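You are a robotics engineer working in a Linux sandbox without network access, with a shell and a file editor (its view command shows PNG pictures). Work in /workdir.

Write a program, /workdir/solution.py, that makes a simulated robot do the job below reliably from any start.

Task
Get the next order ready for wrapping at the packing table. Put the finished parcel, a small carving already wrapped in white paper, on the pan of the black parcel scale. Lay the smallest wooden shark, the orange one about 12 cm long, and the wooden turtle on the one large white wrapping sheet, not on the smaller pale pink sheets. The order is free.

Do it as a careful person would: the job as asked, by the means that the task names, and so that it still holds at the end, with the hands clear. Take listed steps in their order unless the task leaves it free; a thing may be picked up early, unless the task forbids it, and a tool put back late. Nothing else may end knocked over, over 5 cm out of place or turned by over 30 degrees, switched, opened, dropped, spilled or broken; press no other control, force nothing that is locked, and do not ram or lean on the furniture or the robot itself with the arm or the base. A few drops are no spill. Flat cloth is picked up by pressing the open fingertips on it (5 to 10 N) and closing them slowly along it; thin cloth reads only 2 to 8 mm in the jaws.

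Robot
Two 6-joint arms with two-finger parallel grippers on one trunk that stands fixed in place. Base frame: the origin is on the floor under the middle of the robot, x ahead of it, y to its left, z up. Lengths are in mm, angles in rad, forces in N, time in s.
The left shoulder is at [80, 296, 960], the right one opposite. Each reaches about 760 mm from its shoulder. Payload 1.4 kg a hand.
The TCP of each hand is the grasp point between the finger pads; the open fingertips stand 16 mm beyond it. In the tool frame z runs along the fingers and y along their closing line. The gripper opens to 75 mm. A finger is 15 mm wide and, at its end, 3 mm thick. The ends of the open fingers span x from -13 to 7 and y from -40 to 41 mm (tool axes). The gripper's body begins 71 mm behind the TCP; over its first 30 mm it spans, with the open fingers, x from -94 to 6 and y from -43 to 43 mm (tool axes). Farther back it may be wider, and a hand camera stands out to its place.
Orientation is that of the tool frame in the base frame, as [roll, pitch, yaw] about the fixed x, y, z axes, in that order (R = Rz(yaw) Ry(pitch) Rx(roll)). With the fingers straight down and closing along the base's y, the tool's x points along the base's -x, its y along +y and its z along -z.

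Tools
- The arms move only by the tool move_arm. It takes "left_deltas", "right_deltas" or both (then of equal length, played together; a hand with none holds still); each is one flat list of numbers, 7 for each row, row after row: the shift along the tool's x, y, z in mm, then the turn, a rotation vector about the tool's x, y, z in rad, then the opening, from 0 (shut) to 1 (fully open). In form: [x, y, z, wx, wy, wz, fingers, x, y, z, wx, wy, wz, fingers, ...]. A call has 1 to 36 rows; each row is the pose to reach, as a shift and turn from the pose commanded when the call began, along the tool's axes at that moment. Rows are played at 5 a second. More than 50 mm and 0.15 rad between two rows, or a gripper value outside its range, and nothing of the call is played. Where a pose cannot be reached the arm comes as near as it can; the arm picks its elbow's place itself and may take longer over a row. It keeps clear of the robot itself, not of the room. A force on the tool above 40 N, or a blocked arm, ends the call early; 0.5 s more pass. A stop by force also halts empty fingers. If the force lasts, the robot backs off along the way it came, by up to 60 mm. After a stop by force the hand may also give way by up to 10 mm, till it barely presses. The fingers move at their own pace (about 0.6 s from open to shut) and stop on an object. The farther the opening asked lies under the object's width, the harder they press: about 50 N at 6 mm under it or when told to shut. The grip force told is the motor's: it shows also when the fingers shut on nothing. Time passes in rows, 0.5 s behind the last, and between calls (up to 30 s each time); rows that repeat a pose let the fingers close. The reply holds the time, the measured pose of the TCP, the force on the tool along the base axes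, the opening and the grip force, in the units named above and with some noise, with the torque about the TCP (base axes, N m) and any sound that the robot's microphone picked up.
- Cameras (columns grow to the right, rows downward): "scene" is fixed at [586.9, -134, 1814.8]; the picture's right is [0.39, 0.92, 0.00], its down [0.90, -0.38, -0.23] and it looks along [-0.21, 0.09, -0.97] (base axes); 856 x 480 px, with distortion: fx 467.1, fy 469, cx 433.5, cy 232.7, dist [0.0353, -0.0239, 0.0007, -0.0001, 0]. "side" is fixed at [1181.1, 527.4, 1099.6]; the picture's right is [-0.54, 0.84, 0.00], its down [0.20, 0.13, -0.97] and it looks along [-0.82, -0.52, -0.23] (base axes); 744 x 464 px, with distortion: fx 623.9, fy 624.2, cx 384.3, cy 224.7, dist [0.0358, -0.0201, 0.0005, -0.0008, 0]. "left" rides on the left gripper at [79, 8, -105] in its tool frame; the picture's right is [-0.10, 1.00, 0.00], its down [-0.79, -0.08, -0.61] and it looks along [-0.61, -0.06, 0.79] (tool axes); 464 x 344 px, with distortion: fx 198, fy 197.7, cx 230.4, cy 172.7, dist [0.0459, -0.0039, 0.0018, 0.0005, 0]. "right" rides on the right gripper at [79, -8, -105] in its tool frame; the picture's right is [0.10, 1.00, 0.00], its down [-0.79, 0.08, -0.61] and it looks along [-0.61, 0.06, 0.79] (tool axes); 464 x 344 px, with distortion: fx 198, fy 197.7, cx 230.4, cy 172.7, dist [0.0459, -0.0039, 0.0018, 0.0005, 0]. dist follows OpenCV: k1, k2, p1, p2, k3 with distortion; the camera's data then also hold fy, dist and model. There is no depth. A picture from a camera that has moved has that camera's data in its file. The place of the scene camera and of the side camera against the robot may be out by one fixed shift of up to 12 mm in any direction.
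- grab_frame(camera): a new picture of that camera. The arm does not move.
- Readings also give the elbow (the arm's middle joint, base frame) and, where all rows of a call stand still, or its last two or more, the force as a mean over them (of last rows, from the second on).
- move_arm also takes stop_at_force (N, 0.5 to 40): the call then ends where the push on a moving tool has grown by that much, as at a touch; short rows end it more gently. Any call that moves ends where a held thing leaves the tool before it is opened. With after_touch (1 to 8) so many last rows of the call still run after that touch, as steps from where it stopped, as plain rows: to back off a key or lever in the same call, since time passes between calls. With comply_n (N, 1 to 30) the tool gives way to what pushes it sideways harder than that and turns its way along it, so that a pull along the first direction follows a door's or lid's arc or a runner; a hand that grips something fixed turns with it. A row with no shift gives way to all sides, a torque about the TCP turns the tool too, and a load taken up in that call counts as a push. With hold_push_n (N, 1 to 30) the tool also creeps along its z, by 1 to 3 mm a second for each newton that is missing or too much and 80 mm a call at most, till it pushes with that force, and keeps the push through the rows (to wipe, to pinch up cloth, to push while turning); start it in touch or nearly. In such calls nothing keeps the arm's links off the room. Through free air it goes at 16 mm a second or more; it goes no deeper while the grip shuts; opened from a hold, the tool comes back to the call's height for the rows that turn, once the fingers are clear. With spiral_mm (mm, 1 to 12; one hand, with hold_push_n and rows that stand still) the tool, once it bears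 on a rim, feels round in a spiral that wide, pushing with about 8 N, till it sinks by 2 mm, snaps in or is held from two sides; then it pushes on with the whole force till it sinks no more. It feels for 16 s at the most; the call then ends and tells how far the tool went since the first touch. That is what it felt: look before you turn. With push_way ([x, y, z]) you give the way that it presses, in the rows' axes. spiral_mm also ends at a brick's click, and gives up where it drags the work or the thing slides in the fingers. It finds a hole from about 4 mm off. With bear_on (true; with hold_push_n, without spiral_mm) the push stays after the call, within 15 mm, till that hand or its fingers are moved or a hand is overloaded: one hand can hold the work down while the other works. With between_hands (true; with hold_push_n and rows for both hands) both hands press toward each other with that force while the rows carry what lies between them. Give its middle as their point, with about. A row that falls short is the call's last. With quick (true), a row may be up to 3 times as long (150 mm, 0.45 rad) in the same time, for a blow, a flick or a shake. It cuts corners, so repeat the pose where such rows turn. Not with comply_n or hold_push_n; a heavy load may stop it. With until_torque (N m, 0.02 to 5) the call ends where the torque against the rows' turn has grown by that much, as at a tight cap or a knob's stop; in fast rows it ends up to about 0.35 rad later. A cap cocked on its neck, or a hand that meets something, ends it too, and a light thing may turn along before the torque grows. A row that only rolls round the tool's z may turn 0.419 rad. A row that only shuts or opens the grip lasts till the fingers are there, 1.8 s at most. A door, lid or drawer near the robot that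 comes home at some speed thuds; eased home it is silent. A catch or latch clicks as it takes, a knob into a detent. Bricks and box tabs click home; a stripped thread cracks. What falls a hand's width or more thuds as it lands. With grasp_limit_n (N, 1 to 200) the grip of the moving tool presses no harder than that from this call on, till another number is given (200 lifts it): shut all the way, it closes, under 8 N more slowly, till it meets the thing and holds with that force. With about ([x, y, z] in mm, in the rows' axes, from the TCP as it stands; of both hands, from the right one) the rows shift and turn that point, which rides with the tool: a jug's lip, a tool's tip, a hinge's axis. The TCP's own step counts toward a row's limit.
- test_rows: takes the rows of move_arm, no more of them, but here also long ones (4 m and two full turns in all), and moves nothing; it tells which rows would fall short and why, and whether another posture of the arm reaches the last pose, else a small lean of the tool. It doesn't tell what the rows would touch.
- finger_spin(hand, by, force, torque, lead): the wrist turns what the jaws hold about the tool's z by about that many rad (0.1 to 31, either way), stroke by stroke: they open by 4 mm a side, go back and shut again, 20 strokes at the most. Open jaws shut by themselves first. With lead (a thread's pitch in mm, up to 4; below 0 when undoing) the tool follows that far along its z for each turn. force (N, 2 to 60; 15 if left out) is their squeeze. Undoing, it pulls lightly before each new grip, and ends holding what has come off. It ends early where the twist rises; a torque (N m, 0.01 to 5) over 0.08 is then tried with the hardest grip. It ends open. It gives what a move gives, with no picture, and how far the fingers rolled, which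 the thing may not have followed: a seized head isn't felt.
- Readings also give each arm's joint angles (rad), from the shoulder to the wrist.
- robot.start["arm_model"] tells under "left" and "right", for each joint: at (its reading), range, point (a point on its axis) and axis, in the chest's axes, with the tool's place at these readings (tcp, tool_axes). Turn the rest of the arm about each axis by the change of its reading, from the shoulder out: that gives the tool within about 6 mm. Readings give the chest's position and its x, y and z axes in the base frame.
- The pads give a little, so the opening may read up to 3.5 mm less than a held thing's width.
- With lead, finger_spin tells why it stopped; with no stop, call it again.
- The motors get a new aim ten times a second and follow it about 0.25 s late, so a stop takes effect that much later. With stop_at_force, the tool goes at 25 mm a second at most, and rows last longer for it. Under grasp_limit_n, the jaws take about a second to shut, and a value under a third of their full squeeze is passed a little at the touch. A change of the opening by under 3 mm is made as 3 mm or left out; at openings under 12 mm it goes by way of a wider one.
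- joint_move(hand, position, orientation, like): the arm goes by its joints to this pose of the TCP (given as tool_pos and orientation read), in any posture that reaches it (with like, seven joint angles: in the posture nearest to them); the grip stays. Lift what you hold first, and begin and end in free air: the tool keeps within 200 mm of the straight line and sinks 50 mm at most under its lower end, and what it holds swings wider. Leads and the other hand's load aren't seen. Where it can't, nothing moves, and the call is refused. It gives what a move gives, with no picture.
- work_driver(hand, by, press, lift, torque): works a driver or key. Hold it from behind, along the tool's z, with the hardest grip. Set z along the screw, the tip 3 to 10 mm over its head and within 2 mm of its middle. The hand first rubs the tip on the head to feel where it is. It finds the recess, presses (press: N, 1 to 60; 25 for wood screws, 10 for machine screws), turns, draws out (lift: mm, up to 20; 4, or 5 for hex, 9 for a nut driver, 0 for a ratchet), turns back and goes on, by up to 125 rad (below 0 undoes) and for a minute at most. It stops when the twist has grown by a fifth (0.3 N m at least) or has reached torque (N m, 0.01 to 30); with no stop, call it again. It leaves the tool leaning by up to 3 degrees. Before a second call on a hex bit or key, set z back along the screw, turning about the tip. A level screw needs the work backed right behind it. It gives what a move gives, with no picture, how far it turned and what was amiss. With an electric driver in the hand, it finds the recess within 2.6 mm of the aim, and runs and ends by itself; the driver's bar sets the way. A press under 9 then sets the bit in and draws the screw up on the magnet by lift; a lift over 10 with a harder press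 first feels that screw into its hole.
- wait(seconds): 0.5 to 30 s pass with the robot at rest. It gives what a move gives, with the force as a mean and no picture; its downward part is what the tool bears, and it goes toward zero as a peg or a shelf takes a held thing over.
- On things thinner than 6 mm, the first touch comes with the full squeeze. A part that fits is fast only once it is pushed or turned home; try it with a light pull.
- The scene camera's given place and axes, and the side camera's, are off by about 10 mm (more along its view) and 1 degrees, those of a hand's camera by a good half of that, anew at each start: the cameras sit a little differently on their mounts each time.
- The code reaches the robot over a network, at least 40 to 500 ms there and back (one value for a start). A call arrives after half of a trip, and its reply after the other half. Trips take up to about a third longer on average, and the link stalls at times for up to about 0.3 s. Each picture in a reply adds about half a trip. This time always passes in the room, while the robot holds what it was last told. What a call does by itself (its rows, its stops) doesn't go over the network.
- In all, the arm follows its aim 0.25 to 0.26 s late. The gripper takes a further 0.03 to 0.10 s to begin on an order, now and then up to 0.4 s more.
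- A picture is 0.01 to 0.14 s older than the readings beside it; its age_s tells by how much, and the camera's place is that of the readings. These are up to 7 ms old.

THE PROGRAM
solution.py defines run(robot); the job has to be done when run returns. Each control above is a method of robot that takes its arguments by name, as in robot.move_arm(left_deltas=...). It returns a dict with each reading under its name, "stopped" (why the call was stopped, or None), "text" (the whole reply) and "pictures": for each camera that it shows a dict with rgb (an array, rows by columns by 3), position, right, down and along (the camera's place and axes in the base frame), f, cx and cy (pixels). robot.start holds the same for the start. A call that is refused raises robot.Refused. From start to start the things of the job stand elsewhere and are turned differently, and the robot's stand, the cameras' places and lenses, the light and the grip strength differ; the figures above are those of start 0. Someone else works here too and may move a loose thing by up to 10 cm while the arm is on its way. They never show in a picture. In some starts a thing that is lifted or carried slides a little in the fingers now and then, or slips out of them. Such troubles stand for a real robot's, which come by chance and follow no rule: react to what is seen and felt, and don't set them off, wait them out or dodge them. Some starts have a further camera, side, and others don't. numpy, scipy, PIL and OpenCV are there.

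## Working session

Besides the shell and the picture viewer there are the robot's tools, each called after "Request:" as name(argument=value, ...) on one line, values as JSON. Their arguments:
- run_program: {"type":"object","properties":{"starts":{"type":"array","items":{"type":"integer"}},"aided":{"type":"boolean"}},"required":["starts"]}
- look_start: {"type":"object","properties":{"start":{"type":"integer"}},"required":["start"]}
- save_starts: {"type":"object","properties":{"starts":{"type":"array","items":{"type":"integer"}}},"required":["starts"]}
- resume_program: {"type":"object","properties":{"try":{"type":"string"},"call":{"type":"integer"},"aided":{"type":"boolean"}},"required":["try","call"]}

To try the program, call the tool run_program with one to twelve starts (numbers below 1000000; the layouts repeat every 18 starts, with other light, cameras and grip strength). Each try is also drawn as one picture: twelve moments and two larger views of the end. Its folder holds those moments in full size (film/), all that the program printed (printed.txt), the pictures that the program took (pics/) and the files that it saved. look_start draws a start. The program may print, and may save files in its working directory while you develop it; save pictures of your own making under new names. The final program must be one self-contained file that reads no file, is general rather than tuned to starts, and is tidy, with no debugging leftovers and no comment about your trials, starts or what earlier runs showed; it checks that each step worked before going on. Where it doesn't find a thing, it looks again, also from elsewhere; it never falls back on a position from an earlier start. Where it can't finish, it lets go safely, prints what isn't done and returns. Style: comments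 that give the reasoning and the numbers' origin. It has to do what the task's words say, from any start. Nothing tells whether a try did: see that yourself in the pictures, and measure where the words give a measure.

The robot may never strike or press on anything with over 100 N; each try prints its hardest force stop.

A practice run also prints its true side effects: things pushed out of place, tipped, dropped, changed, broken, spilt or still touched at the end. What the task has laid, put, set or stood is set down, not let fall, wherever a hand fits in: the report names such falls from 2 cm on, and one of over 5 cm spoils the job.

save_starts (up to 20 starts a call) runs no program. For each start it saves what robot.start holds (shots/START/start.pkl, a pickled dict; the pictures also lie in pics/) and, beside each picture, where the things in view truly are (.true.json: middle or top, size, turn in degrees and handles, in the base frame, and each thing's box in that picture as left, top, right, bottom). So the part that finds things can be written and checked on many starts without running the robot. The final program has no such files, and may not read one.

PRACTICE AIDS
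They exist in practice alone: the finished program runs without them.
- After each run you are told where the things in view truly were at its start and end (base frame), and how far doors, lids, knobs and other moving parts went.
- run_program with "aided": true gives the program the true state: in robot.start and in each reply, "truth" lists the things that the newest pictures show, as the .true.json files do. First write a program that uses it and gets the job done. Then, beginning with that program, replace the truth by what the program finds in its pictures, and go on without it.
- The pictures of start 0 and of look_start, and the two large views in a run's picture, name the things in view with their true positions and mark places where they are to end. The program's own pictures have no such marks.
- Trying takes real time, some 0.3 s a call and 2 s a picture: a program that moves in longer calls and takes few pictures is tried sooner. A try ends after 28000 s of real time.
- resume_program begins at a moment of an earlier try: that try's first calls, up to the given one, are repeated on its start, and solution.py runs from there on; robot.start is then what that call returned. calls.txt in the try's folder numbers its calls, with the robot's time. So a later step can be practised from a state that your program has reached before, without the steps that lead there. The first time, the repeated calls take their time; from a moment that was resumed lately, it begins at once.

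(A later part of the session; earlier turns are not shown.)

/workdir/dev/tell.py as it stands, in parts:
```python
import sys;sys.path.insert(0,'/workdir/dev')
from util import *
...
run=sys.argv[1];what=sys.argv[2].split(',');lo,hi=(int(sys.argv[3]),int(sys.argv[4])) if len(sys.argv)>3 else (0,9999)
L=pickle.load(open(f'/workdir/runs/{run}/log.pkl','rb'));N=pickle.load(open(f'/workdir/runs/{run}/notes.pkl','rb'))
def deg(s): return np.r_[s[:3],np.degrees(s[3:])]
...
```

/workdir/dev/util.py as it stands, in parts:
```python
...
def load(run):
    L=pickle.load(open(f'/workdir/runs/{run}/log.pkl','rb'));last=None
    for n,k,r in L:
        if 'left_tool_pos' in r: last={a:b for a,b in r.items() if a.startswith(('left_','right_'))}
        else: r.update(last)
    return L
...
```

Request:
run_program(starts=[0,1,3,4,6,7], aided=true)

```text
start 0: the program ran to its end; ended at 214 s after 146 calls; force stops 0; side effects: none; picture: runs/008_start0/film.png
truly, at the start (base frame, mm): carving wrapped in paper middle [634.0, -265.0, 766.0], turned 22.0 degrees; parcel scale pan top [447.0, -300.0, 767.0], turned -90.0 degrees; wooden orange shark carving middle [451.0, 328.0, 768.0], turned 2.0 degrees; white wrapping sheet middle [565.0, 49.0, 750.0], its own corners [[414.0, 248.0, 750.0], [448.0, -174.0, 750.0], [685.0, -157.0, 750.0], [717.0, 270.0, 751.0]], 100% lying open; wooden turtle carving middle [448.0, 418.0, 762.0], turned 173.0 degrees; parcel scale tare button middle [343.0, -355.0, 764.0], slid to -0.0 (shut 0.0, open 2.0); parcel scale middle [430.0, -300.0, 757.0], turned -90.0 degrees; wooden pale shark carving middle [652.0, 352.0, 781.0], turned 18.0 degrees; wooden humpback whale carving middle [666.0, 329.0, 769.0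], turned 19.0 degrees; large sealed carton middle [656.0, -597.0, 885.0], turned -86.0 degrees; wooden dark shark carving middle [675.0, 387.0, 764.0], turned 7.0 degrees
truly, at the end (base frame, mm): carving wrapped in paper middle [443.0, -299.0, 782.0], turned -1.0 degrees; parcel scale pan top [447.0, -300.0, 767.0], turned -90.0 degrees; wooden orange shark carving middle [483.0, 36.0, 768.0], turned 76.0 degrees; white wrapping sheet middle [565.0, 49.0, 750.0], its own corners [[414.0, 248.0, 750.0], [448.0, -174.0, 750.0], [685.0, -157.0, 750.0], [717.0, 270.0, 751.0]], 100% lying open; wooden turtle carving middle [529.0, 158.0, 762.0], turned -151.0 degrees; parcel scale tare button middle [343.0, -355.0, 764.0], slid to -0.0 (shut 0.0, open 2.0); parcel scale middle [430.0, -300.0, 757.0], turned -90.0 degrees
truly, parts that move: parcel scale tare button slides from 0 (shut) to 2 (open) mm: -0 at the start, -0 to -0 on the way, -0 at the end; tall table carton front long flap turns from 0 (shut) to 110 (open) degrees: -0 at the start, -0 to -0 on the way, -0 at the end; tall table carton first short flap turns from 0 (shut) to 110 (open) degrees: -0 at the start, -0 to -0 on the way, -0 at the end; tall table carton back long flap turns from 0 (shut) to 110 (open) degrees: -0 at the start, -0 to -0 on the way, -0 at the end; tall table carton second short flap turns from 0 (shut) to 110 (open) degrees: -0 at the start, -0 to -0 on the way, -0 at the end; flat table carton second short flap turns from 0 (shut) to 110 (open) degrees: -0 at the start, -0 to -0 on the way, -0 at the end; flat table carton front long flap turns from 0 (shut) to 110 (open) degrees: -0 at the start, -0 to -0 on the way, -0 at the end
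parcel: it is no longer where it was
turtle: it is no longer where it was
Done: the parcel is on the scale, the shark and the turtle are on the white sheet.

start 1: the program ran to its end; ended at 265 s after 150 calls; force stops 0; side effects: none; picture: runs/008_start1/film.png
truly, at the start (base frame, mm): carving wrapped in paper middle [642.0, -261.0, 766.0], turned -169.0 degrees; parcel scale pan top [397.0, -300.0, 767.0], turned -90.0 degrees; wooden orange shark carving middle [401.0, 328.0, 768.0], turned 2.0 degrees; white wrapping sheet middle [515.0, 49.0, 750.0], its own corners [[364.0, 248.0, 750.0], [398.0, -174.0, 750.0], [635.0, -157.0, 750.0], [667.0, 270.0, 751.0]], 100% lying open; wooden turtle carving middle [409.0, 421.0, 762.0], turned -18.0 degrees; parcel scale tare button middle [293.0, -355.0, 764.0], slid to -0.0 (shut 0.0, open 2.0); parcel scale middle [380.0, -300.0, 757.0], turned -90.0 degrees; large sealed carton middle [606.0, -597.0, 885.0], turned -86.0 degrees; wooden pale shark carving middle [602.0, 352.0, 781.0], turned 18.0 degrees; wooden humpback whale carving middle [616.0, 329.0, 769.0], turned 19.0 degrees; wooden dark shark carving middle [625.0, 387.0, 764.0], turned 7.0 degrees
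truly, at the end (base frame, mm): carving wrapped in paper middle [398.0, -293.0, 782.0], turned 90.0 degrees; parcel scale pan top [397.0, -300.0, 767.0], turned -90.0 degrees; wooden orange shark carving middle [455.0, 137.0, 768.0], turned -98.0 degrees; white wrapping sheet middle [515.0, 49.0, 750.0], its own corners [[370.0, 252.0, 750.0], [391.0, -171.0, 750.0], [629.0, -161.0, 750.0], [673.0, 265.0, 751.0]], 100% lying open; wooden turtle carving middle [475.0, -20.0, 762.0], turned -45.0 degrees; parcel scale tare button middle [293.0, -355.0, 764.0], slid to -0.0 (shut 0.0, open 2.0); parcel scale middle [380.0, -300.0, 757.0], turned -90.0 degrees; large sealed carton middle [606.0, -597.0, 885.0], turned -86.0 degrees
truly, parts that move: parcel scale tare button slides from 0 (shut) to 2 (open) mm: -0 at the start, -0 to -0 on the way, -0 at the end; tall table carton front long flap turns from 0 (shut) to 110 (open) degrees: -0 at the start, -0 to -0 on the way, -0 at the end; tall table carton second short flap turns from 0 (shut) to 110 (open) degrees: -0 at the start, -0 to -0 on the way, -0 at the end; tall table carton first short flap turns from 0 (shut) to 110 (open) degrees: -0 at the start, -0 to -0 on the way, -0 at the end; tall table carton back long flap turns from 0 (shut) to 110 (open) degrees: -0 at the start, -0 to -0 on the way, -0 at the end; flat table carton second short flap turns from 0 (shut) to 110 (open) degrees: -0 at the start, -0 to -0 on the way, -0 at the end; flat table carton front long flap turns from 0 (shut) to 110 (open) degrees: -0 at the start, -0 to -0 on the way, -0 at the end
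parcel: the hand's camera doesn't show it
shark: stopped in row 4 (left hand): the held thing left the tool; the commanded pose is now the measured one
Done: the parcel is on the scale, the shark and the turtle are on the white sheet.

start 3: the program ran to its end; ended at 231 s after 123 calls; force stops 0; side effects: none; picture: runs/008_start3/film.png
truly, at the start (base frame, mm): carving wrapped in paper middle [635.0, -240.0, 766.0], turned 179.0 degrees; parcel scale pan top [447.0, -300.0, 767.0], turned -90.0 degrees; wooden orange shark carving middle [468.0, 316.0, 768.0], turned 167.0 degrees; white wrapping sheet middle [565.0, 49.0, 750.0], its own corners [[414.0, 248.0, 750.0], [448.0, -174.0, 750.0], [685.0, -157.0, 750.0], [717.0, 270.0, 751.0]], 100% lying open; wooden turtle carving middle [563.0, 519.0, 762.0], turned -128.0 degrees; parcel scale tare button middle [343.0, -355.0, 764.0], slid to -0.0 (shut 0.0, open 2.0); parcel scale middle [430.0, -300.0, 757.0], turned -90.0 degrees; large sealed carton middle [656.0, -597.0, 885.0], turned -86.0 degrees; wooden pale shark carving middle [652.0, 352.0, 781.0], turned 18.0 degrees; wooden humpback whale carving middle [666.0, 329.0, 769.0], turned 19.0 degrees
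truly, at the end (base frame, mm): carving wrapped in paper middle [437.0, -303.0, 782.0], turned -179.0 degrees; parcel scale pan top [447.0, -300.0, 767.0], turned -90.0 degrees; wooden orange shark carving middle [500.0, -4.0, 768.0], turned 135.0 degrees; white wrapping sheet middle [556.0, 43.0, 750.0], its own corners [[410.0, 246.0, 750.0], [433.0, -177.0, 750.0], [670.0, -166.0, 750.0], [714.0, 260.0, 751.0]], 100% lying open; wooden turtle carving middle [521.0, 127.0, 762.0], turned 116.0 degrees; parcel scale tare button middle [343.0, -355.0, 764.0], slid to -0.0 (shut 0.0, open 2.0); parcel scale middle [430.0, -300.0, 757.0], turned -90.0 degrees
truly, parts that move: parcel scale tare button slides from 0 (shut) to 2 (open) mm: -0 at the start, -0 to -0 on the way, -0 at the end; tall table carton front long flap turns from 0 (shut) to 110 (open) degrees: -0 at the start, -0 to -0 on the way, -0 at the end; tall table carton first short flap turns from 0 (shut) to 110 (open) degrees: -0 at the start, -0 to -0 on the way, -0 at the end; tall table carton back long flap turns from 0 (shut) to 110 (open) degrees: -0 at the start, -0 to -0 on the way, -0 at the end; flat table carton front long flap turns from 0 (shut) to 110 (open) degrees: -0 at the start, -0 to -0 on the way, -0 at the end; flat table carton second short flap turns from 0 (shut) to 110 (open) degrees: -0 at the start, -0 to -0 on the way, -0 at the end
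Done: the parcel is on the scale, the shark and the turtle are on the white sheet.

start 4: the program ran to its end; ended at 221 s after 140 calls; force stops 0; side effects: none; picture: runs/008_start4/film.png
truly, at the start (base frame, mm): carving wrapped in paper middle [572.0, -299.0, 766.0], turned 174.0 degrees; parcel scale pan top [397.0, -300.0, 767.0], turned -90.0 degrees; wooden orange shark carving middle [390.0, 354.0, 768.0], turned -102.0 degrees; white wrapping sheet middle [515.0, 49.0, 750.0], its own corners [[364.0, 248.0, 750.0], [398.0, -174.0, 750.0], [635.0, -157.0, 750.0], [667.0, 270.0, 751.0]], 100% lying open; wooden turtle carving middle [392.0, 530.0, 762.0], turned 41.0 degrees; parcel scale tare button middle [293.0, -355.0, 764.0], slid to -0.0 (shut 0.0, open 2.0); parcel scale middle [380.0, -300.0, 757.0], turned -90.0 degrees; large sealed carton middle [606.0, -597.0, 885.0], turned -86.0 degrees; wooden humpback whale carving middle [616.0, 329.0, 769.0], turned 19.0 degrees; wooden pale shark carving middle [602.0, 352.0, 781.0], turned 18.0 degrees
truly, at the end (base frame, mm): carving wrapped in paper middle [395.0, -291.0, 782.0], turned 90.0 degrees; parcel scale pan top [397.0, -300.0, 767.0], turned -90.0 degrees; wooden orange shark carving middle [438.0, 145.0, 768.0], turned 61.0 degrees; white wrapping sheet middle [515.0, 49.0, 750.0], its own corners [[364.0, 248.0, 750.0], [398.0, -174.0, 750.0], [635.0, -157.0, 750.0], [667.0, 270.0, 751.0]], 100% lying open; wooden turtle carving middle [460.0, 12.0, 762.0], turned 76.0 degrees; parcel scale tare button middle [293.0, -355.0, 764.0], slid to -0.0 (shut 0.0, open 2.0); parcel scale middle [380.0, -300.0, 757.0], turned -90.0 degrees; large sealed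 carton middle [606.0, -597.0, 885.0], turned -86.0 degrees
truly, parts that move: parcel scale tare button slides from 0 (shut) to 2 (open) mm: -0 at the start, -0 to -0 on the way, -0 at the end; tall table carton front long flap turns from 0 (shut) to 110 (open) degrees: -0 at the start, -0 to -0 on the way, -0 at the end; tall table carton first short flap turns from 0 (shut) to 110 (open) degrees: -0 at the start, -0 to -0 on the way, -0 at the end; tall table carton back long flap turns from 0 (shut) to 110 (open) degrees: -0 at the start, -0 to -0 on the way, -0 at the end; flat table carton second short flap turns from 0 (shut) to 110 (open) degrees: -0 at the start, -0 to -0 on the way, -0 at the end; flat table carton front long flap turns from 0 (shut) to 110 (open) degrees: -0 at the start, -0 to -0 on the way, -0 at the end
shark: it slipped out of the fingers
Done: the parcel is on the scale, the shark and the turtle are on the white sheet.

start 6: the program ran to its end; ended at 202 s after 115 calls; force stops 0; side effects: none; picture: runs/008_start6/film.png
truly, at the start (base frame, mm): carving wrapped in paper middle [591.0, -298.0, 766.0], turned 176.0 degrees; parcel scale pan top [397.0, -300.0, 767.0], turned -90.0 degrees; wooden orange shark carving middle [416.0, 316.0, 768.0], turned -177.0 degrees; white wrapping sheet middle [515.0, 49.0, 750.0], its own corners [[364.0, 248.0, 750.0], [398.0, -174.0, 750.0], [635.0, -157.0, 750.0], [667.0, 270.0, 751.0]], 100% lying open; wooden turtle carving middle [380.0, 442.0, 762.0], turned -6.0 degrees; parcel scale tare button middle [293.0, -355.0, 764.0], slid to -0.0 (shut 0.0, open 2.0); parcel scale middle [380.0, -300.0, 757.0], turned -90.0 degrees; wooden humpback whale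 carving middle [616.0, 329.0, 769.0], turned 19.0 degrees; wooden pale shark carving middle [602.0, 352.0, 781.0], turned 18.0 degrees; large sealed carton middle [606.0, -597.0, 885.0], turned -86.0 degrees; wooden dark shark carving middle [625.0, 387.0, 764.0], turned 7.0 degrees
truly, at the end (base frame, mm): carving wrapped in paper middle [401.0, -300.0, 783.0], turned 90.0 degrees; parcel scale pan top [397.0, -300.0, 767.0], turned -90.0 degrees; wooden orange shark carving middle [459.0, 1.0, 768.0], turned -106.0 degrees; white wrapping sheet middle [506.0, 52.0, 750.0], its own corners [[358.0, 253.0, 750.0], [384.0, -169.0, 750.0], [622.0, -157.0, 750.0], [661.0, 270.0, 751.0]], 100% lying open; wooden turtle carving middle [472.0, 137.0, 762.0], turned 16.0 degrees; parcel scale tare button middle [293.0, -355.0, 764.0], slid to -0.0 (shut 0.0, open 2.0); parcel scale middle [380.0, -300.0, 757.0], turned -90.0 degrees; large sealed carton middle [606.0, -597.0, 885.0], turned -86.0 degrees
truly, parts that move: parcel scale tare button slides from 0 (shut) to 2 (open) mm: -0 at the start, -0 to -0 on the way, -0 at the end; tall table carton front long flap turns from 0 (shut) to 110 (open) degrees: -0 at the start, -0 to -0 on the way, -0 at the end; tall table carton second short flap turns from 0 (shut) to 110 (open) degrees: -0 at the start, -0 to -0 on the way, -0 at the end; tall table carton first short flap turns from 0 (shut) to 110 (open) degrees: -0 at the start, -0 to -0 on the way, -0 at the end; tall table carton back long flap turns from 0 (shut) to 110 (open) degrees: -0 at the start, -0 to -0 on the way, -0 at the end; flat table carton second short flap turns from 0 (shut) to 110 (open) degrees: -0 at the start, -0 to -0 on the way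, -0 at the end; flat table carton front long flap turns from 0 (shut) to 110 (open) degrees: -0 at the start, -0 to -0 on the way, -0 at the end; deep floor carton second short flap turns from 0 (shut) to 112 (open) degrees: 112 at the start, 112 to 112 on the way, 112 at the end
Done: the parcel is on the scale, the shark and the turtle are on the white sheet.

start 7: the program ran to its end; ended at 167 s after 114 calls; force stops 0; side effects: none; picture: runs/008_start7/film.png
truly, at the start (base frame, mm): carving wrapped in paper middle [620.0, -237.0, 766.0], turned 130.0 degrees; parcel scale pan top [447.0, -300.0, 767.0], turned -90.0 degrees; wooden orange shark carving middle [434.0, 316.0, 768.0], turned -151.0 degrees; white wrapping sheet middle [565.0, 49.0, 750.0], its own corners [[414.0, 248.0, 750.0], [448.0, -174.0, 750.0], [685.0, -157.0, 750.0], [717.0, 270.0, 751.0]], 100% lying open; wooden turtle carving middle [557.0, 518.0, 762.0], turned 42.0 degrees; parcel scale tare button middle [343.0, -355.0, 764.0], slid to -0.0 (shut 0.0, open 2.0); parcel scale middle [430.0, -300.0, 757.0], turned -90.0 degrees; wooden pale shark carving middle [652.0, 352.0, 781.0], turned 18.0 degrees; wooden humpback whale carving middle [666.0, 329.0, 769.0], turned 19.0 degrees; large sealed carton middle [656.0, -597.0, 885.0], turned -86.0 degrees; wooden dark shark carving middle [675.0, 387.0, 764.0], turned 7.0 degrees
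truly, at the end (base frame, mm): carving wrapped in paper middle [447.0, -301.0, 782.0], turned 178.0 degrees; parcel scale pan top [447.0, -300.0, 767.0], turned -90.0 degrees; wooden orange shark carving middle [503.0, 51.0, 768.0], turned -102.0 degrees; white wrapping sheet middle [563.0, 38.0, 750.0], its own corners [[418.0, 241.0, 750.0], [439.0, -182.0, 750.0], [677.0, -172.0, 750.0], [722.0, 254.0, 751.0]], 100% lying open; wooden turtle carving middle [578.0, 142.0, 762.0], turned -13.0 degrees; parcel scale tare button middle [343.0, -355.0, 764.0], slid to -0.0 (shut 0.0, open 2.0); parcel scale middle [430.0, -300.0, 757.0], turned -90.0 degrees
truly, parts that move: parcel scale tare button slides from 0 (shut) to 2 (open) mm: -0 at the start, -0 to -0 on the way, -0 at the end; tall table carton front long flap turns from 0 (shut) to 110 (open) degrees: -0 at the start, -0 to -0 on the way, -0 at the end; tall table carton first short flap turns from 0 (shut) to 110 (open) degrees: -0 at the start, -0 to -0 on the way, -0 at the end; flat table carton front long flap turns from 0 (shut) to 110 (open) degrees: -0 at the start, -0 to -0 on the way, -0 at the end; tall table carton back long flap turns from 0 (shut) to 110 (open) degrees: -0 at the start, -0 to -0 on the way, -0 at the end
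Done: the parcel is on the scale, the shark and the turtle are on the white sheet.
```

```bash
cd /workdir; for r in 008_start0 008_start1; do echo == $r; python dev/tell.py $r sight; done 2>&1 | cut -c1-170; cat > dev/track.py <<'E'
"""true poses whenever they change"""
import sys;sys.path.insert(0,'/workdir/dev')
from util import *
NM={'wooden orange shark carving':'shark','wooden turtle carving':'turtle','carving wrapped in paper':'parcel','parcel scale':'scale','white wrapping sheet':'sheet'}
for run in sys.argv[1:]:
    L=pickle.load(open(f'/workdir/runs/{run}/log.pkl','rb'));last={};print('==',run)
    for i,(n,k,r) in enumerate(L):
        o=[]
        for t in r.get('truth',[]):
            if t['name'] in NM:
                v=(*[int(x) for x in t['centre']],int(t.get('yaw',0)),t.get('tilt',0))
                if t['name'] in last and np.abs(np.subtract(last[t['name']],v)).max()>2: o.append((NM[t['name']],last[t['name']],'->',v))
                last[t['name']]=v
        if o: print(i,k.get('camera',n),*[x for q in o for x in q])
E
python dev/track.py 008_start0 008_start1 008_start3 008_start4 008_start6 008_start7
```

```text
== 008_start0
8 sight scale exp [ 427.  -294.1  750. ] -1.3 seen [ 426.  -299.7  745.3] 0.1 0.79 slant [-1.2  4.2] 0.58 true [430.0, -300.0] -90.0
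11 sight parcel exp [ 627.8 -268.3  750. ] -159.6 seen [ 642.8 -263.5  735.3] -158.3 0.91 slant [0.3 5.7] 0.64 true [634.0, -265.0] 22.0
13 sight parcel exp [ 642.8 -263.5  735.3] -158.3 seen [ 643.4 -262.8  734. ] -158.0 0.92 slant [1.  5.1] 0.6 true [634.0, -265.0] 22.0
15 sight parcel exp [ 643.4 -262.8  734. ] -158.0 seen [ 641.7 -260.   734.9] -157.8 0.87 slant [1.  4.9] 0.6 true [634.0, -265.0] 22.0
18 sight parcel exp [ 641.7 -260.   734.9] -157.8 seen None 0.47 slant [1.  4.9] 0.6 true [634.0, -265.0] 22.0
26 sight shark exp [453.9 334.  750. ] 1.8 seen [450.  324.2 752.4] 3.4 0.97 slant [-0.8 -0.4] 0.71 true [451.0, 328.0] 2.0
28 sight shark exp [450.  324.2 752.4] 3.4 seen [451.  325.3 753.6] 3.5 0.97 slant [-1.5  0.1] 0.7 true [451.0, 328.0] 2.0
31 sight shark exp [451.  325.3 753.6] 3.5 seen [449.9 323.3 754.7] 3.6 0.95 slant [-1.6  0.2] true [451.0, 328.0] 2.0
34 sight shark exp [449.9 323.3 754.7] 3.6 seen [449.1 321.4 753.2] 3.5 0.89 slant [-1.1  0.3] true [451.0, 328.0] 2.0
61 sight turtle exp [447.5 423.5 750. ] 172.0 seen [446.6 418.  751.6] 174.4 0.94 slant [ 0.8 -0.4] 0.71 true [448.0, 418.0] 173.0
63 sight turtle exp [446.6 418.  751.6] 174.4 seen [447.  416.8 751.7] 174.4 0.95 slant [ 1.2 -0.7] 0.71 true [448.0, 418.0] 173.0
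66 sight turtle exp [447.  416.8 751.7] 174.4 seen None 0.03 slant [ 1.2 -0.7] true [534.0, 447.0] 170.0
75 sight scale exp [ 421.3 -314.9  750. ] -1.3 seen [ 426.7 -298.5  746. ] 0.0 0.89 slant [-0.9  4.3] 0.56 true [430.0, -300.0] -90.0
78 sight parcel exp [ 628.3 -267.2  750. ] -159.4 seen [ 643.  -262.7  734.9] -158.3 0.88 slant [0.1 5.6] 0.6 true [634.0, -265.0] 22.0
80 sight parcel exp [ 643.  -262.7  734.9] -158.3 seen [ 642.5 -261.5  734.6] -157.9 0.95 slant [0.5 5.1] 0.59 true [634.0, -265.0] 22.0
82 sight parcel exp [ 642.5 -261.5  734.6] -157.9 seen [ 642.3 -259.7  734.8] -157.6 0.85 slant [0.9 4.4] 0.6 true [634.0, -265.0] 22.0
85 sight parcel exp [ 642.3 -259.7  734.8] -157.6 seen [ 641.7 -264.8  738.7] -163.4 0.59 slant [-0.1  2.7] 0.6 true [634.0, -265.0] 22.0
115 sight turtle exp [540.8 462.2 750. ] 168.6 seen [536.3 444.6 748.8] 171.2 0.97 slant [0.9 0.1] 0.66 true [534.0, 447.0] 170.0
117 sight turtle exp [536.3 444.6 748.8] 171.2 seen [535.8 444.8 749.4] 171.2 0.96 slant [1.  0.1] 0.67 true [534.0, 447.0] 170.0
119 sight turtle exp [535.8 444.8 749.4] 171.2 seen [536.1 444.2 749.6] 171.2 0.96 slant [ 1.1 -0. ] true [534.0, 447.0] 170.0
122 sight turtle exp [536.1 444.2 749.6] 171.2 seen [536.3 444.4 750. ] 171.2 0.94 slant [ 1.  -0.3] true [534.0, 447.0] 170.0
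== 008_start1
8 sight scale exp [ 394.7 -332.2  750. ] -0.5 seen [ 380.  -296.1  746.4] 1.6 0.80 slant [ 0.2 -0.4] 0.52 true [380.0, -300.0] -90.0
11 sight parcel exp [ 638.1 -257.   750. ] 11.0 seen None 0.69 slant [ 0.2 -0.4] 0.6 true [642.0, -261.0] -169.0
17 sight shark exp [402.9 324.2 750. ] 2.6 seen [405.9 329.3 751.3] -0.7 0.99 slant [-0.6  0.3] 0.7 true [401.0, 328.0] 2.0
20 sight shark exp [405.9 329.3 751.3] -0.7 seen [406.4 331.2 759.8] 0.5 0.94 slant [-0.3 -0.2] 0.7 true [401.0, 328.0] 2.0
23 sight shark exp [406.4 331.2 759.8] 0.5 seen [401.8 328.6 759.8] -0.1 0.89 slant [-0.2 -0.2] true [401.0, 328.0] 2.0
26 sight shark exp [401.8 328.6 759.8] -0.1 seen [400.  325.9 756.4] 0.3 0.88 slant [ 0.3 -0.1] true [401.0, 328.0] 2.0
37 sight turtle exp [408.9 427.9 750. ] -17.9 seen [400.  432.  756.7] -20.8 0.76 slant [ 4.1 -2.8] 0.69 true [409.0, 421.0] -18.0
39 sight turtle exp [400.  432.  756.7] -20.8 seen [399.1 429.8 757. ] -20.8 0.83 slant [ 5.2 -3.8] 0.7 true [409.0, 421.0] -18.0
42 sight turtle exp [399.1 429.8 757. ] -20.8 seen [402.1 430.6 757.4] -20.4 0.82 slant [ 5.1 -3.5] true [409.0, 421.0] -18.0
46 sight turtle exp [402.1 430.6 757.4] -20.4 seen [403.1 431.9 756.7] -20.0 0.77 slant [ 4.9 -3.8] true [409.0, 421.0] -18.0
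79 sight scale exp [ 374.  -286.8  750. ] -0.6 seen [ 376.  -295.1  743.7] 1.8 0.90 slant [ 0.7 -1.7] 0.55 true [380.0, -300.0] -90.0
82 sight parcel exp [ 633.5 -255.8  750. ] -168.3 seen [ 648.5 -259.1  746.7] -166.5 0.72 slant [ 0.  -1.1] 0.6 true [642.0, -261.0] -169.0
84 sight parcel exp [ 648.5 -259.1  746.7] -166.5 seen [ 649.6 -258.6  746.3] -166.1 0.77 slant [-0.1 -0.5] 0.6 true [642.0, -261.0] -169.0
86 sight parcel exp [ 649.6 -258.6  746.3] -166.1 seen [ 648.6 -257.4  746.8] -166.0 0.77 slant [ 0.3 -0.3] 0.62 true [642.0, -261.0] -169.0
89 sight parcel exp [ 648.6 -257.4  746.8] -166.0 seen [ 647.5 -257.5  747.5] -165.8 0.77 slant [ 0.  -0.8] 0.61 true [642.0, -261.0] -169.0
118 sight shark exp [400.1 328.9 750. ] -0.9 seen [407.4 330.9 754.6] -4.2 0.99 slant [0.2 0. ] 0.7 true [403.0, 331.0] -1.0
120 sight shark exp [407.4 330.9 754.6] -4.2 seen [408.  333.5 753.6] -4.3 0.98 slant [-0.3  0.1] 0.69 true [403.0, 331.0] -1.0
122 sight shark exp [408.  333.5 753.6] -4.3 seen [404.5 333.2 754.4] -4.1 0.96 slant [-0.4  0.1] true [403.0, 331.0] -1.0
125 sight shark exp [404.5 333.2 754.4] -4.1 seen [401.4 331.1 752.8] -4.3 0.86 slant [-0.4  0.5] true [403.0, 331.0] -1.0
== 008_start0
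35 move_arm shark (451, 328, 768, 2, 13) -> (450, 330, 768, 5, 13)
36 move_arm shark (450, 330, 768, 5, 13) -> (444, 330, 788, 5, 14)
37 move_arm shark (444, 330, 788, 5, 14) -> (444, 329, 797, 5, 14)
38 move_arm shark (444, 329, 797, 5, 14) -> (451, 284, 802, 17, 14)
39 move_arm shark (451, 284, 802, 17, 14) -> (461, 232, 806, 28, 14)
40 move_arm shark (461, 232, 806, 28, 14) -> (466, 186, 798, 40, 13)
41 move_arm shark (466, 186, 798, 40, 13) -> (471, 137, 798, 52, 14)
42 move_arm shark (471, 137, 798, 52, 14) -> (476, 87, 797, 65, 15)
43 move_arm shark (476, 87, 797, 65, 15) -> (480, 37, 798, 76, 15)
44 move_arm shark (480, 37, 798, 76, 15) -> (482, 37, 780, 76, 15)
45 move_arm shark (482, 37, 780, 76, 15) -> (482, 37, 776, 76, 15)
47 move_arm shark (483, 37, 775, 76, 15) -> (483, 37, 772, 76, 15)
48 move_arm shark (483, 37, 772, 76, 15) -> (483, 36, 769, 76, 15)
64 move_arm turtle (448, 418, 762, 173, 1) -> (534, 447, 762, 170, 1)
87 move_arm parcel (634, -265, 766, 22, 0) -> (628, -265, 791, 22, 2)
88 move_arm parcel (628, -265, 791, 22, 2) -> (627, -265, 808, 22, 2)
89 move_arm parcel (627, -265, 808, 22, 2) -> (635, -258, 816, 11, 1)
90 move_arm parcel (635, -258, 816, 11, 1) -> (569, -267, 816, 7, 1)
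91 move_arm parcel (569, -267, 816, 7, 1) -> (501, -282, 815, 3, 1)
92 move_arm parcel (501, -282, 815, 3, 1) -> (435, -298, 813, 0, 2)
93 move_arm parcel (435, -298, 813, 0, 2) -> (437, -299, 808, -1, 2)
94 move_arm parcel (437, -299, 808, -1, 2) -> (437, -299, 804, -1, 2)
96 move_arm parcel (437, -299, 802, -1, 2) -> (438, -299, 799, -1, 2)
97 move_arm parcel (438, -299, 799, -1, 2) -> (438, -299, 796, -1, 2)
98 move_arm parcel (438, -299, 796, -1, 2) -> (438, -299, 793, -1, 2)
99 move_arm parcel (438, -299, 793, -1, 2) -> (438, -299, 790, -1, 2)
101 move_arm parcel (438, -299, 788, -1, 2) -> (437, -299, 784, -1, 2)
104 move_arm parcel (440, -299, 782, -1, 2) -> (443, -299, 782, -1, 2)
124 move_arm turtle (534, 447, 762, 170, 0) -> (528, 445, 775, 170, 1)
125 move_arm turtle (528, 445, 775, 170, 1) -> (528, 445, 792, 170, 1)
126 move_arm turtle (528, 445, 792, 170, 1) -> (505, 386, 796, 180, 1)
127 move_arm turtle (505, 386, 796, 180, 1) -> (480, 328, 792, -171, 0)
128 move_arm turtle (480, 328, 792, -171, 0) -> (501, 261, 800, -163, 1)
129 move_arm turtle (501, 261, 800, -163, 1) -> (512, 209, 792, -157, 0)
130 move_arm turtle (512, 209, 792, -157, 0) -> (526, 159, 791, -151, 0)
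131 move_arm turtle (526, 159, 791, -151, 0) -> (530, 158, 776, -151, 0)
132 move_arm turtle (530, 158, 776, -151, 0) -> (529, 158, 773, -151, 0)
133 move_arm turtle (529, 158, 773, -151, 0) -> (529, 158, 769, -151, 0)
134 move_arm turtle (529, 158, 769, -151, 0) -> (529, 158, 766, -151, 0)
135 move_arm turtle (529, 158, 766, -151, 0) -> (529, 158, 763, -151, 0)
== 008_start1
27 move_arm shark (401, 328, 768, 2, 13) -> (402, 331, 768, -1, 12)
48 move_arm turtle (409, 420, 762, -18, 0) -> (406, 419, 783, -18, 1)
49 move_arm turtle (406, 419, 783, -18, 1) -> (406, 419, 792, -18, 1)
50 move_arm turtle (406, 419, 792, -18, 1) -> (416, 359, 796, -20, 1)
51 move_arm turtle (416, 359, 796, -20, 1) -> (418, 291, 794, -22, 2)
52 move_arm turtle (418, 291, 794, -22, 2) -> (436, 226, 796, -24, 3)
53 move_arm turtle (436, 226, 796, -24, 3) -> (444, 162, 793, -26, 3)
54 move_arm turtle (444, 162, 793, -26, 3) -> (454, 112, 794, -27, 4)
55 move_arm turtle (454, 112, 794, -27, 4) -> (460, 64, 794, -29, 5)
56 move_arm turtle (460, 64, 794, -29, 5) -> (469, 13, 794, -30, 5)
57 move_arm turtle (469, 13, 794, -30, 5) -> (478, -17, 796, -42, 5)
58 move_arm turtle (478, -17, 796, -42, 5) -> (476, -19, 768, -43, 5)
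59 move_arm turtle (476, -19, 768, -43, 5) -> (476, -19, 764, -43, 5)
69 move_arm turtle (478, -21, 762, -44, 4) -> (477, -21, 762, -44, 1)
91 move_arm parcel (642, -259, 766, -168, 0) -> (633, -259, 781, -168, 2)
92 move_arm parcel (633, -259, 781, -168, 2) -> (633, -259, 801, -168, 2)
93 move_arm parcel (633, -259, 801, -168, 2) -> (617, -256, 804, 167, 1)
94 move_arm parcel (617, -256, 804, 167, 1) -> (598, -253, 805, 141, 1)
95 move_arm parcel (598, -253, 805, 141, 1) -> (530, -266, 806, 124, 2)
96 move_arm parcel (530, -266, 806, 124, 2) -> (464, -278, 808, 107, 2)
97 move_arm parcel (464, -278, 808, 107, 2) -> (394, -293, 808, 90, 3)
98 move_arm parcel (394, -293, 808, 90, 3) -> (398, -292, 803, 90, 3)
99 move_arm parcel (398, -292, 803, 90, 3) -> (397, -292, 800, 90, 3)
100 move_arm parcel (397, -292, 800, 90, 3) -> (397, -292, 797, 90, 3)
101 move_arm parcel (397, -292, 797, 90, 3) -> (396, -292, 793, 90, 3)
103 move_arm parcel (397, -292, 792, 90, 3) -> (396, -292, 788, 90, 3)
104 move_arm parcel (396, -292, 788, 90, 3) -> (397, -292, 785, 90, 3)
126 move_arm shark (403, 331, 768, -1, 13) -> (402, 337, 768, 1, 13)
127 move_arm shark (402, 337, 768, 1, 13) -> (397, 337, 788, 1, 14)
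128 move_arm shark (397, 337, 788, 1, 14) -> (397, 337, 797, 1, 14)
129 move_arm shark (397, 337, 797, 1, 14) -> (414, 291, 802, -23, 12)
130 move_arm shark (414, 291, 802, -23, 12) -> (430, 242, 800, -49, 11)
131 move_arm shark (430, 242, 800, -49, 11) -> (440, 190, 798, -74, 11)
132 move_arm shark (440, 190, 798, -74, 11) -> (454, 141, 796, -98, 11)
133 move_arm shark (454, 141, 796, -98, 11) -> (455, 140, 779, -99, 11)
134 move_arm shark (455, 140, 779, -99, 11) -> (455, 140, 776, -99, 11)
135 move_arm shark (455, 140, 776, -99, 11) -> (456, 139, 773, -99, 11)
== 008_start3
20 move_arm parcel (635, -239, 766, 179, 0) -> (626, -240, 799, 179, 2)
21 move_arm parcel (626, -240, 799, 179, 2) -> (626, -240, 821, 179, 2)
22 move_arm parcel (626, -240, 821, 179, 2) -> (608, -245, 826, 179, 1)
23 move_arm parcel (608, -245, 826, 179, 1) -> (542, -266, 826, 180, 1)
24 move_arm parcel (542, -266, 826, 180, 1) -> (479, -286, 824, -180, 1)
25 move_arm parcel (479, -286, 824, -180, 1) -> (427, -302, 822, -179, 1)
26 move_arm parcel (427, -302, 822, -179, 1) -> (431, -302, 818, -179, 0)
27 move_arm parcel (431, -302, 818, -179, 0) -> (430, -302, 815, -179, 0)
29 move_arm parcel (431, -302, 813, -179, 0) -> (430, -302, 809, -179, 0)
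30 move_arm parcel (430, -302, 809, -179, 0) -> (431, -302, 806, -179, 0)
32 move_arm parcel (430, -302, 804, -179, 0) -> (430, -302, 800, -179, 0)
34 move_arm parcel (430, -302, 798, -179, 0) -> (430, -302, 794, -179, 0)
35 move_arm parcel (430, -302, 794, -179, 0) -> (430, -302, 791, -179, 0)
37 move_arm parcel (430, -303, 789, -179, 0) -> (430, -303, 785, -179, 0)
39 move_arm parcel (432, -303, 783, -179, 1) -> (435, -303, 783, -179, 1)
60 move_arm shark (468, 318, 768, 168, 13) -> (465, 317, 789, 168, 13)
61 move_arm shark (465, 317, 789, 168, 13) -> (464, 317, 797, 168, 13)
62 move_arm shark (464, 317, 797, 168, 13) -> (475, 266, 806, 161, 13)
63 move_arm shark (475, 266, 806, 161, 13) -> (480, 211, 799, 155, 13)
64 move_arm shark (480, 211, 799, 155, 13) -> (488, 161, 798, 150, 13)
65 move_arm shark (488, 161, 798, 150, 13) -> (496, 109, 797, 144, 13)
66 move_arm shark (496, 109, 797, 144, 13) -> (504, 57, 798, 137, 12)
67 move_arm shark (504, 57, 798, 137, 12) -> (507, -1, 795, 131, 12)
68 move_arm shark (507, -1, 795, 131, 12) -> (506, 0, 781, 130, 12)
71 move_arm shark (507, 0, 778, 131, 12) -> (506, 0, 774, 131, 12)
73 move_arm shark (507, -1, 773, 131, 12) -> (507, -1, 770, 131, 12)
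78 move_arm shark (508, -1, 768, 131, 12) -> (504, -7, 768, 134, 13) sheet (565, 49, 750, 0, 0) -> (560, 42, 750, 0, 0)
79 move_arm shark (504, -7, 768, 134, 13) -> (500, -4, 768, 134, 13) sheet (560, 42, 750, 0, 0) -> (557, 43, 750, 0, 0)
98 move_arm turtle (562, 519, 762, -128, 0) -> (556, 517, 771, -128, 2)
99 move_arm turtle (556, 517, 771, -128, 2) -> (556, 517, 792, -128, 2)
100 move_arm turtle (556, 517, 792, -128, 2) -> (532, 462, 796, -148, 1)
101 move_arm turtle (532, 462, 796, -148, 1) -> (507, 401, 794, -170, 2)
102 move_arm turtle (507, 401, 794, -170, 2) -> (491, 353, 794, 175, 3)
103 move_arm turtle (491, 353, 794, 175, 3) -> (501, 286, 800, 157, 5)
104 move_arm turtle (501, 286, 800, 157, 5) -> (508, 233, 796, 144, 5)
105 move_arm turtle (508, 233, 796, 144, 5) -> (513, 184, 794, 130, 5)
106 move_arm turtle (513, 184, 794, 130, 5) -> (519, 130, 793, 117, 6)
107 move_arm turtle (519, 130, 793, 117, 6) -> (521, 129, 778, 117, 5)
108 move_arm turtle (521, 129, 778, 117, 5) -> (521, 129, 774, 117, 5)
110 move_arm turtle (522, 129, 772, 117, 5) -> (522, 129, 767, 117, 5)
115 move_arm turtle (522, 128, 766, 117, 5) -> (522, 127, 762, 117, 1)
== 008_start4
19 move_arm parcel (572, -300, 766, 174, 0) -> (566, -301, 787, 174, 2)
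20 move_arm parcel (566, -301, 787, 174, 2) -> (565, -301, 802, 174, 2)
21 move_arm parcel (565, -301, 802, 174, 2) -> (589, -297, 824, 174, 2)
22 move_arm parcel (589, -297, 824, 174, 2) -> (524, -297, 806, 148, 1)
23 move_arm parcel (524, -297, 806, 148, 1) -> (487, -293, 815, 129, 1)
24 move_arm parcel (487, -293, 815, 129, 1) -> (440, -295, 810, 110, 1)
25 move_arm parcel (440, -295, 810, 110, 1) -> (393, -293, 809, 91, 1)
26 move_arm parcel (393, -293, 809, 91, 1) -> (396, -292, 802, 90, 1)
27 move_arm parcel (396, -292, 802, 90, 1) -> (394, -292, 798, 90, 1)
28 move_arm parcel (394, -292, 798, 90, 1) -> (395, -292, 795, 90, 1)
29 move_arm parcel (395, -292, 795, 90, 1) -> (395, -292, 791, 90, 1)
30 move_arm parcel (395, -292, 791, 90, 1) -> (395, -291, 788, 90, 1)
31 move_arm parcel (395, -291, 788, 90, 1) -> (395, -291, 785, 90, 1)
53 move_arm shark (390, 354, 768, -102, 13) -> (387, 355, 769, -100, 18)
54 move_arm shark (387, 355, 769, -100, 18) -> (392, 351, 768, -102, 13)
76 move_arm turtle (393, 529, 762, 41, 0) -> (390, 527, 782, 41, 1)
77 move_arm turtle (390, 527, 782, 41, 1) -> (390, 527, 789, 41, 1)
78 move_arm turtle (390, 527, 789, 41, 1) -> (429, 502, 803, 51, 0)
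79 move_arm turtle (429, 502, 803, 51, 0) -> (452, 474, 793, 59, 1)
80 move_arm turtle (452, 474, 793, 59, 1) -> (450, 400, 786, 61, 2)
81 move_arm turtle (450, 400, 786, 61, 2) -> (456, 335, 797, 64, 2)
82 move_arm turtle (456, 335, 797, 64, 2) -> (454, 264, 795, 67, 2)
83 move_arm turtle (454, 264, 795, 67, 2) -> (461, 192, 803, 69, 2)
84 move_arm turtle (461, 192, 803, 69, 2) -> (457, 120, 796, 72, 2)
85 move_arm turtle (457, 120, 796, 72, 2) -> (457, 69, 794, 74, 3)
86 move_arm turtle (457, 69, 794, 74, 3) -> (456, 15, 794, 76, 3)
87 move_arm turtle (456, 15, 794, 76, 3) -> (459, 14, 773, 76, 3)
89 move_arm turtle (459, 13, 771, 76, 3) -> (459, 13, 768, 76, 3)
90 move_arm turtle (459, 13, 768, 76, 3) -> (459, 13, 764, 76, 3)
95 move_arm turtle (460, 13, 762, 76, 3) -> (460, 12, 762, 76, 0)
113 move_arm shark (393, 351, 768, -102, 13) -> (390, 350, 791, -102, 12)
114 move_arm shark (390, 350, 791, -102, 12) -> (388, 350, 797, -102, 12)
115 move_arm shark (388, 350, 797, -102, 12) -> (403, 322, 804, -128, 13)
116 move_arm shark (403, 322, 804, -128, 13) -> (405, 290, 797, -154, 12)
117 move_arm shark (405, 290, 797, -154, 12) -> (414, 261, 796, 179, 12)
118 move_arm shark (414, 261, 796, 179, 12) -> (418, 239, 795, 160, 12)
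119 move_arm shark (418, 239, 795, 160, 12) -> (421, 213, 796, 133, 12)
120 move_arm shark (421, 213, 796, 133, 12) -> (424, 188, 795, 107, 12)
121 move_arm shark (424, 188, 795, 107, 12) -> (430, 163, 794, 81, 12)
122 move_arm shark (430, 163, 794, 81, 12) -> (434, 148, 795, 61, 12)
123 move_arm shark (434, 148, 795, 61, 12) -> (439, 145, 785, 61, 11)
124 move_arm shark (439, 145, 785, 61, 11) -> (439, 145, 782, 61, 11)
125 move_arm shark (439, 145, 782, 61, 11) -> (439, 145, 779, 61, 11)
126 move_arm shark (439, 145, 779, 61, 11) -> (438, 145, 776, 61, 11)
127 move_arm shark (438, 145, 776, 61, 11) -> (438, 145, 773, 61, 11)
128 move_arm shark (438, 145, 773, 61, 11) -> (439, 145, 770, 60, 11)
132 move_arm shark (439, 145, 769, 60, 11) -> (438, 145, 768, 61, 14)
== 008_start6
19 move_arm parcel (591, -298, 766, 176, 0) -> (591, -301, 766, 176, 0)
20 move_arm parcel (591, -301, 766, 176, 0) -> (585, -301, 790, 176, 2)
21 move_arm parcel (585, -301, 790, 176, 2) -> (585, -301, 805, 176, 2)
22 move_arm parcel (585, -301, 805, 176, 2) -> (581, -305, 809, 152, 1)
23 move_arm parcel (581, -305, 809, 152, 1) -> (573, -302, 813, 133, 1)
24 move_arm parcel (573, -302, 813, 133, 1) -> (503, -302, 805, 116, 2)
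25 move_arm parcel (503, -302, 805, 116, 2) -> (452, -300, 809, 103, 2)
26 move_arm parcel (452, -300, 809, 103, 2) -> (401, -300, 806, 90, 3)
27 move_arm parcel (401, -300, 806, 90, 3) -> (400, -300, 801, 90, 2)
29 move_arm parcel (401, -299, 799, 90, 2) -> (401, -299, 795, 90, 2)
32 move_arm parcel (400, -299, 791, 90, 2) -> (400, -299, 787, 90, 2)
57 move_arm shark (416, 314, 768, -175, 14) -> (411, 315, 787, -175, 13)
58 move_arm shark (411, 315, 787, -175, 13) -> (411, 315, 797, -175, 13)
59 move_arm shark (411, 315, 797, -175, 13) -> (422, 267, 802, -163, 14)
60 move_arm shark (422, 267, 802, -163, 14) -> (434, 211, 801, -151, 16)
61 move_arm shark (434, 211, 801, -151, 16) -> (444, 159, 800, -139, 17)
62 move_arm shark (444, 159, 800, -139, 17) -> (451, 108, 799, -127, 18)
63 move_arm shark (451, 108, 799, -127, 18) -> (458, 56, 801, -115, 18)
64 move_arm shark (458, 56, 801, -115, 18) -> (463, 0, 801, -103, 18)
65 move_arm shark (463, 0, 801, -103, 18) -> (464, 0, 784, -103, 19)
67 move_arm shark (464, 0, 782, -103, 19) -> (463, 0, 777, -103, 18)
69 move_arm shark (464, 0, 775, -103, 19) -> (465, 0, 772, -103, 19)
75 move_arm shark (465, 0, 769, -103, 19) -> (464, -1, 768, -105, 14) sheet (514, 49, 750, 0, 0) -> (510, 50, 750, 0, 0)
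76 move_arm shark (464, -1, 768, -105, 14) -> (459, 1, 768, -106, 14) sheet (510, 50, 750, 0, 0) -> (506, 52, 750, 0, 0)
93 move_arm turtle (380, 443, 762, -6, 0) -> (375, 441, 782, -6, 2)
94 move_arm turtle (375, 441, 782, -6, 2) -> (375, 441, 791, -6, 2)
95 move_arm turtle (375, 441, 791, -6, 2) -> (393, 394, 793, -3, 1)
96 move_arm turtle (393, 394, 793, -3, 1) -> (408, 342, 794, 1, 1)
97 move_arm turtle (408, 342, 794, 1, 1) -> (429, 291, 795, 4, 2)
98 move_arm turtle (429, 291, 795, 4, 2) -> (442, 240, 794, 8, 2)
99 move_arm turtle (442, 240, 794, 8, 2) -> (459, 191, 792, 11, 2)
100 move_arm turtle (459, 191, 792, 11, 2) -> (470, 138, 792, 14, 3)
101 move_arm turtle (470, 138, 792, 14, 3) -> (472, 137, 776, 14, 3)
103 move_arm turtle (472, 137, 774, 14, 3) -> (472, 137, 770, 14, 3)
104 move_arm turtle (472, 137, 770, 14, 3) -> (472, 137, 766, 14, 3)
109 move_arm turtle (471, 137, 764, 14, 3) -> (472, 137, 762, 16, 0)
== 008_start7
20 move_arm parcel (621, -237, 766, 130, 0) -> (613, -238, 791, 130, 2)
21 move_arm parcel (613, -238, 791, 130, 2) -> (612, -239, 810, 130, 2)
22 move_arm parcel (612, -239, 810, 130, 2) -> (630, -242, 812, 152, 3)
23 move_arm parcel (630, -242, 812, 152, 3) -> (568, -263, 813, 160, 4)
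24 move_arm parcel (568, -263, 813, 160, 4) -> (505, -280, 814, 168, 5)
25 move_arm parcel (505, -280, 814, 168, 5) -> (440, -301, 814, 176, 6)
26 move_arm parcel (440, -301, 814, 176, 6) -> (442, -301, 807, 176, 7)
27 move_arm parcel (442, -301, 807, 176, 7) -> (441, -301, 804, 176, 7)
28 move_arm parcel (441, -301, 804, 176, 7) -> (441, -301, 801, 176, 7)
30 move_arm parcel (442, -301, 799, 176, 7) -> (442, -301, 796, 176, 7)
31 move_arm parcel (442, -301, 796, 176, 7) -> (442, -301, 792, 176, 7)
33 move_arm parcel (442, -301, 790, 176, 7) -> (442, -301, 787, 176, 7)
36 move_arm parcel (444, -301, 784, 177, 5) -> (448, -301, 784, 178, 4)
55 move_arm shark (435, 314, 768, -149, 14) -> (431, 314, 787, -150, 13)
56 move_arm shark (431, 314, 787, -150, 13) -> (432, 314, 800, -150, 13)
57 move_arm shark (432, 314, 800, -150, 13) -> (453, 254, 807, -138, 15)
58 move_arm shark (453, 254, 807, -138, 15) -> (472, 188, 799, -125, 16)
59 move_arm shark (472, 188, 799, -125, 16) -> (490, 122, 797, -113, 16)
60 move_arm shark (490, 122, 797, -113, 16) -> (505, 61, 799, -101, 17)
61 move_arm shark (505, 61, 799, -101, 17) -> (506, 61, 783, -101, 17)
62 move_arm shark (506, 61, 783, -101, 17) -> (505, 61, 780, -101, 17)
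63 move_arm shark (505, 61, 780, -101, 17) -> (505, 61, 777, -101, 17)
64 move_arm shark (505, 61, 777, -101, 17) -> (505, 61, 774, -101, 17)
65 move_arm shark (505, 61, 774, -101, 17) -> (504, 61, 769, -101, 16)
69 move_arm shark (504, 61, 769, -101, 16) -> (505, 61, 768, -101, 13)
90 move_arm turtle (556, 517, 762, 42, 1) -> (552, 516, 782, 42, 2)
91 move_arm turtle (552, 516, 782, 42, 2) -> (552, 516, 791, 42, 2)
92 move_arm turtle (552, 516, 791, 42, 2) -> (532, 453, 797, 34, 1)
93 move_arm turtle (532, 453, 797, 34, 1) -> (511, 380, 793, 24, 1)
94 move_arm turtle (511, 380, 793, 24, 1) -> (494, 312, 794, 15, 1)
95 move_arm turtle (494, 312, 794, 15, 1) -> (528, 248, 801, 4, 1)
96 move_arm turtle (528, 248, 801, 4, 1) -> (552, 203, 794, -4, 1)
97 move_arm turtle (552, 203, 794, -4, 1) -> (575, 153, 792, -12, 2)
98 move_arm turtle (575, 153, 792, -12, 2) -> (577, 151, 776, -13, 2)
100 move_arm turtle (577, 151, 774, -13, 2) -> (576, 152, 771, -13, 2)
102 move_arm turtle (576, 152, 769, -13, 2) -> (576, 152, 765, -13, 2)
107 move_arm shark (506, 61, 768, -103, 13) -> (503, 51, 768, -102, 13) sheet (566, 47, 750, 0, 0) -> (563, 37, 750, 0, 0) turtle (580, 150, 763, -13, 1) -> (578, 141, 762, -13, 0)
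```

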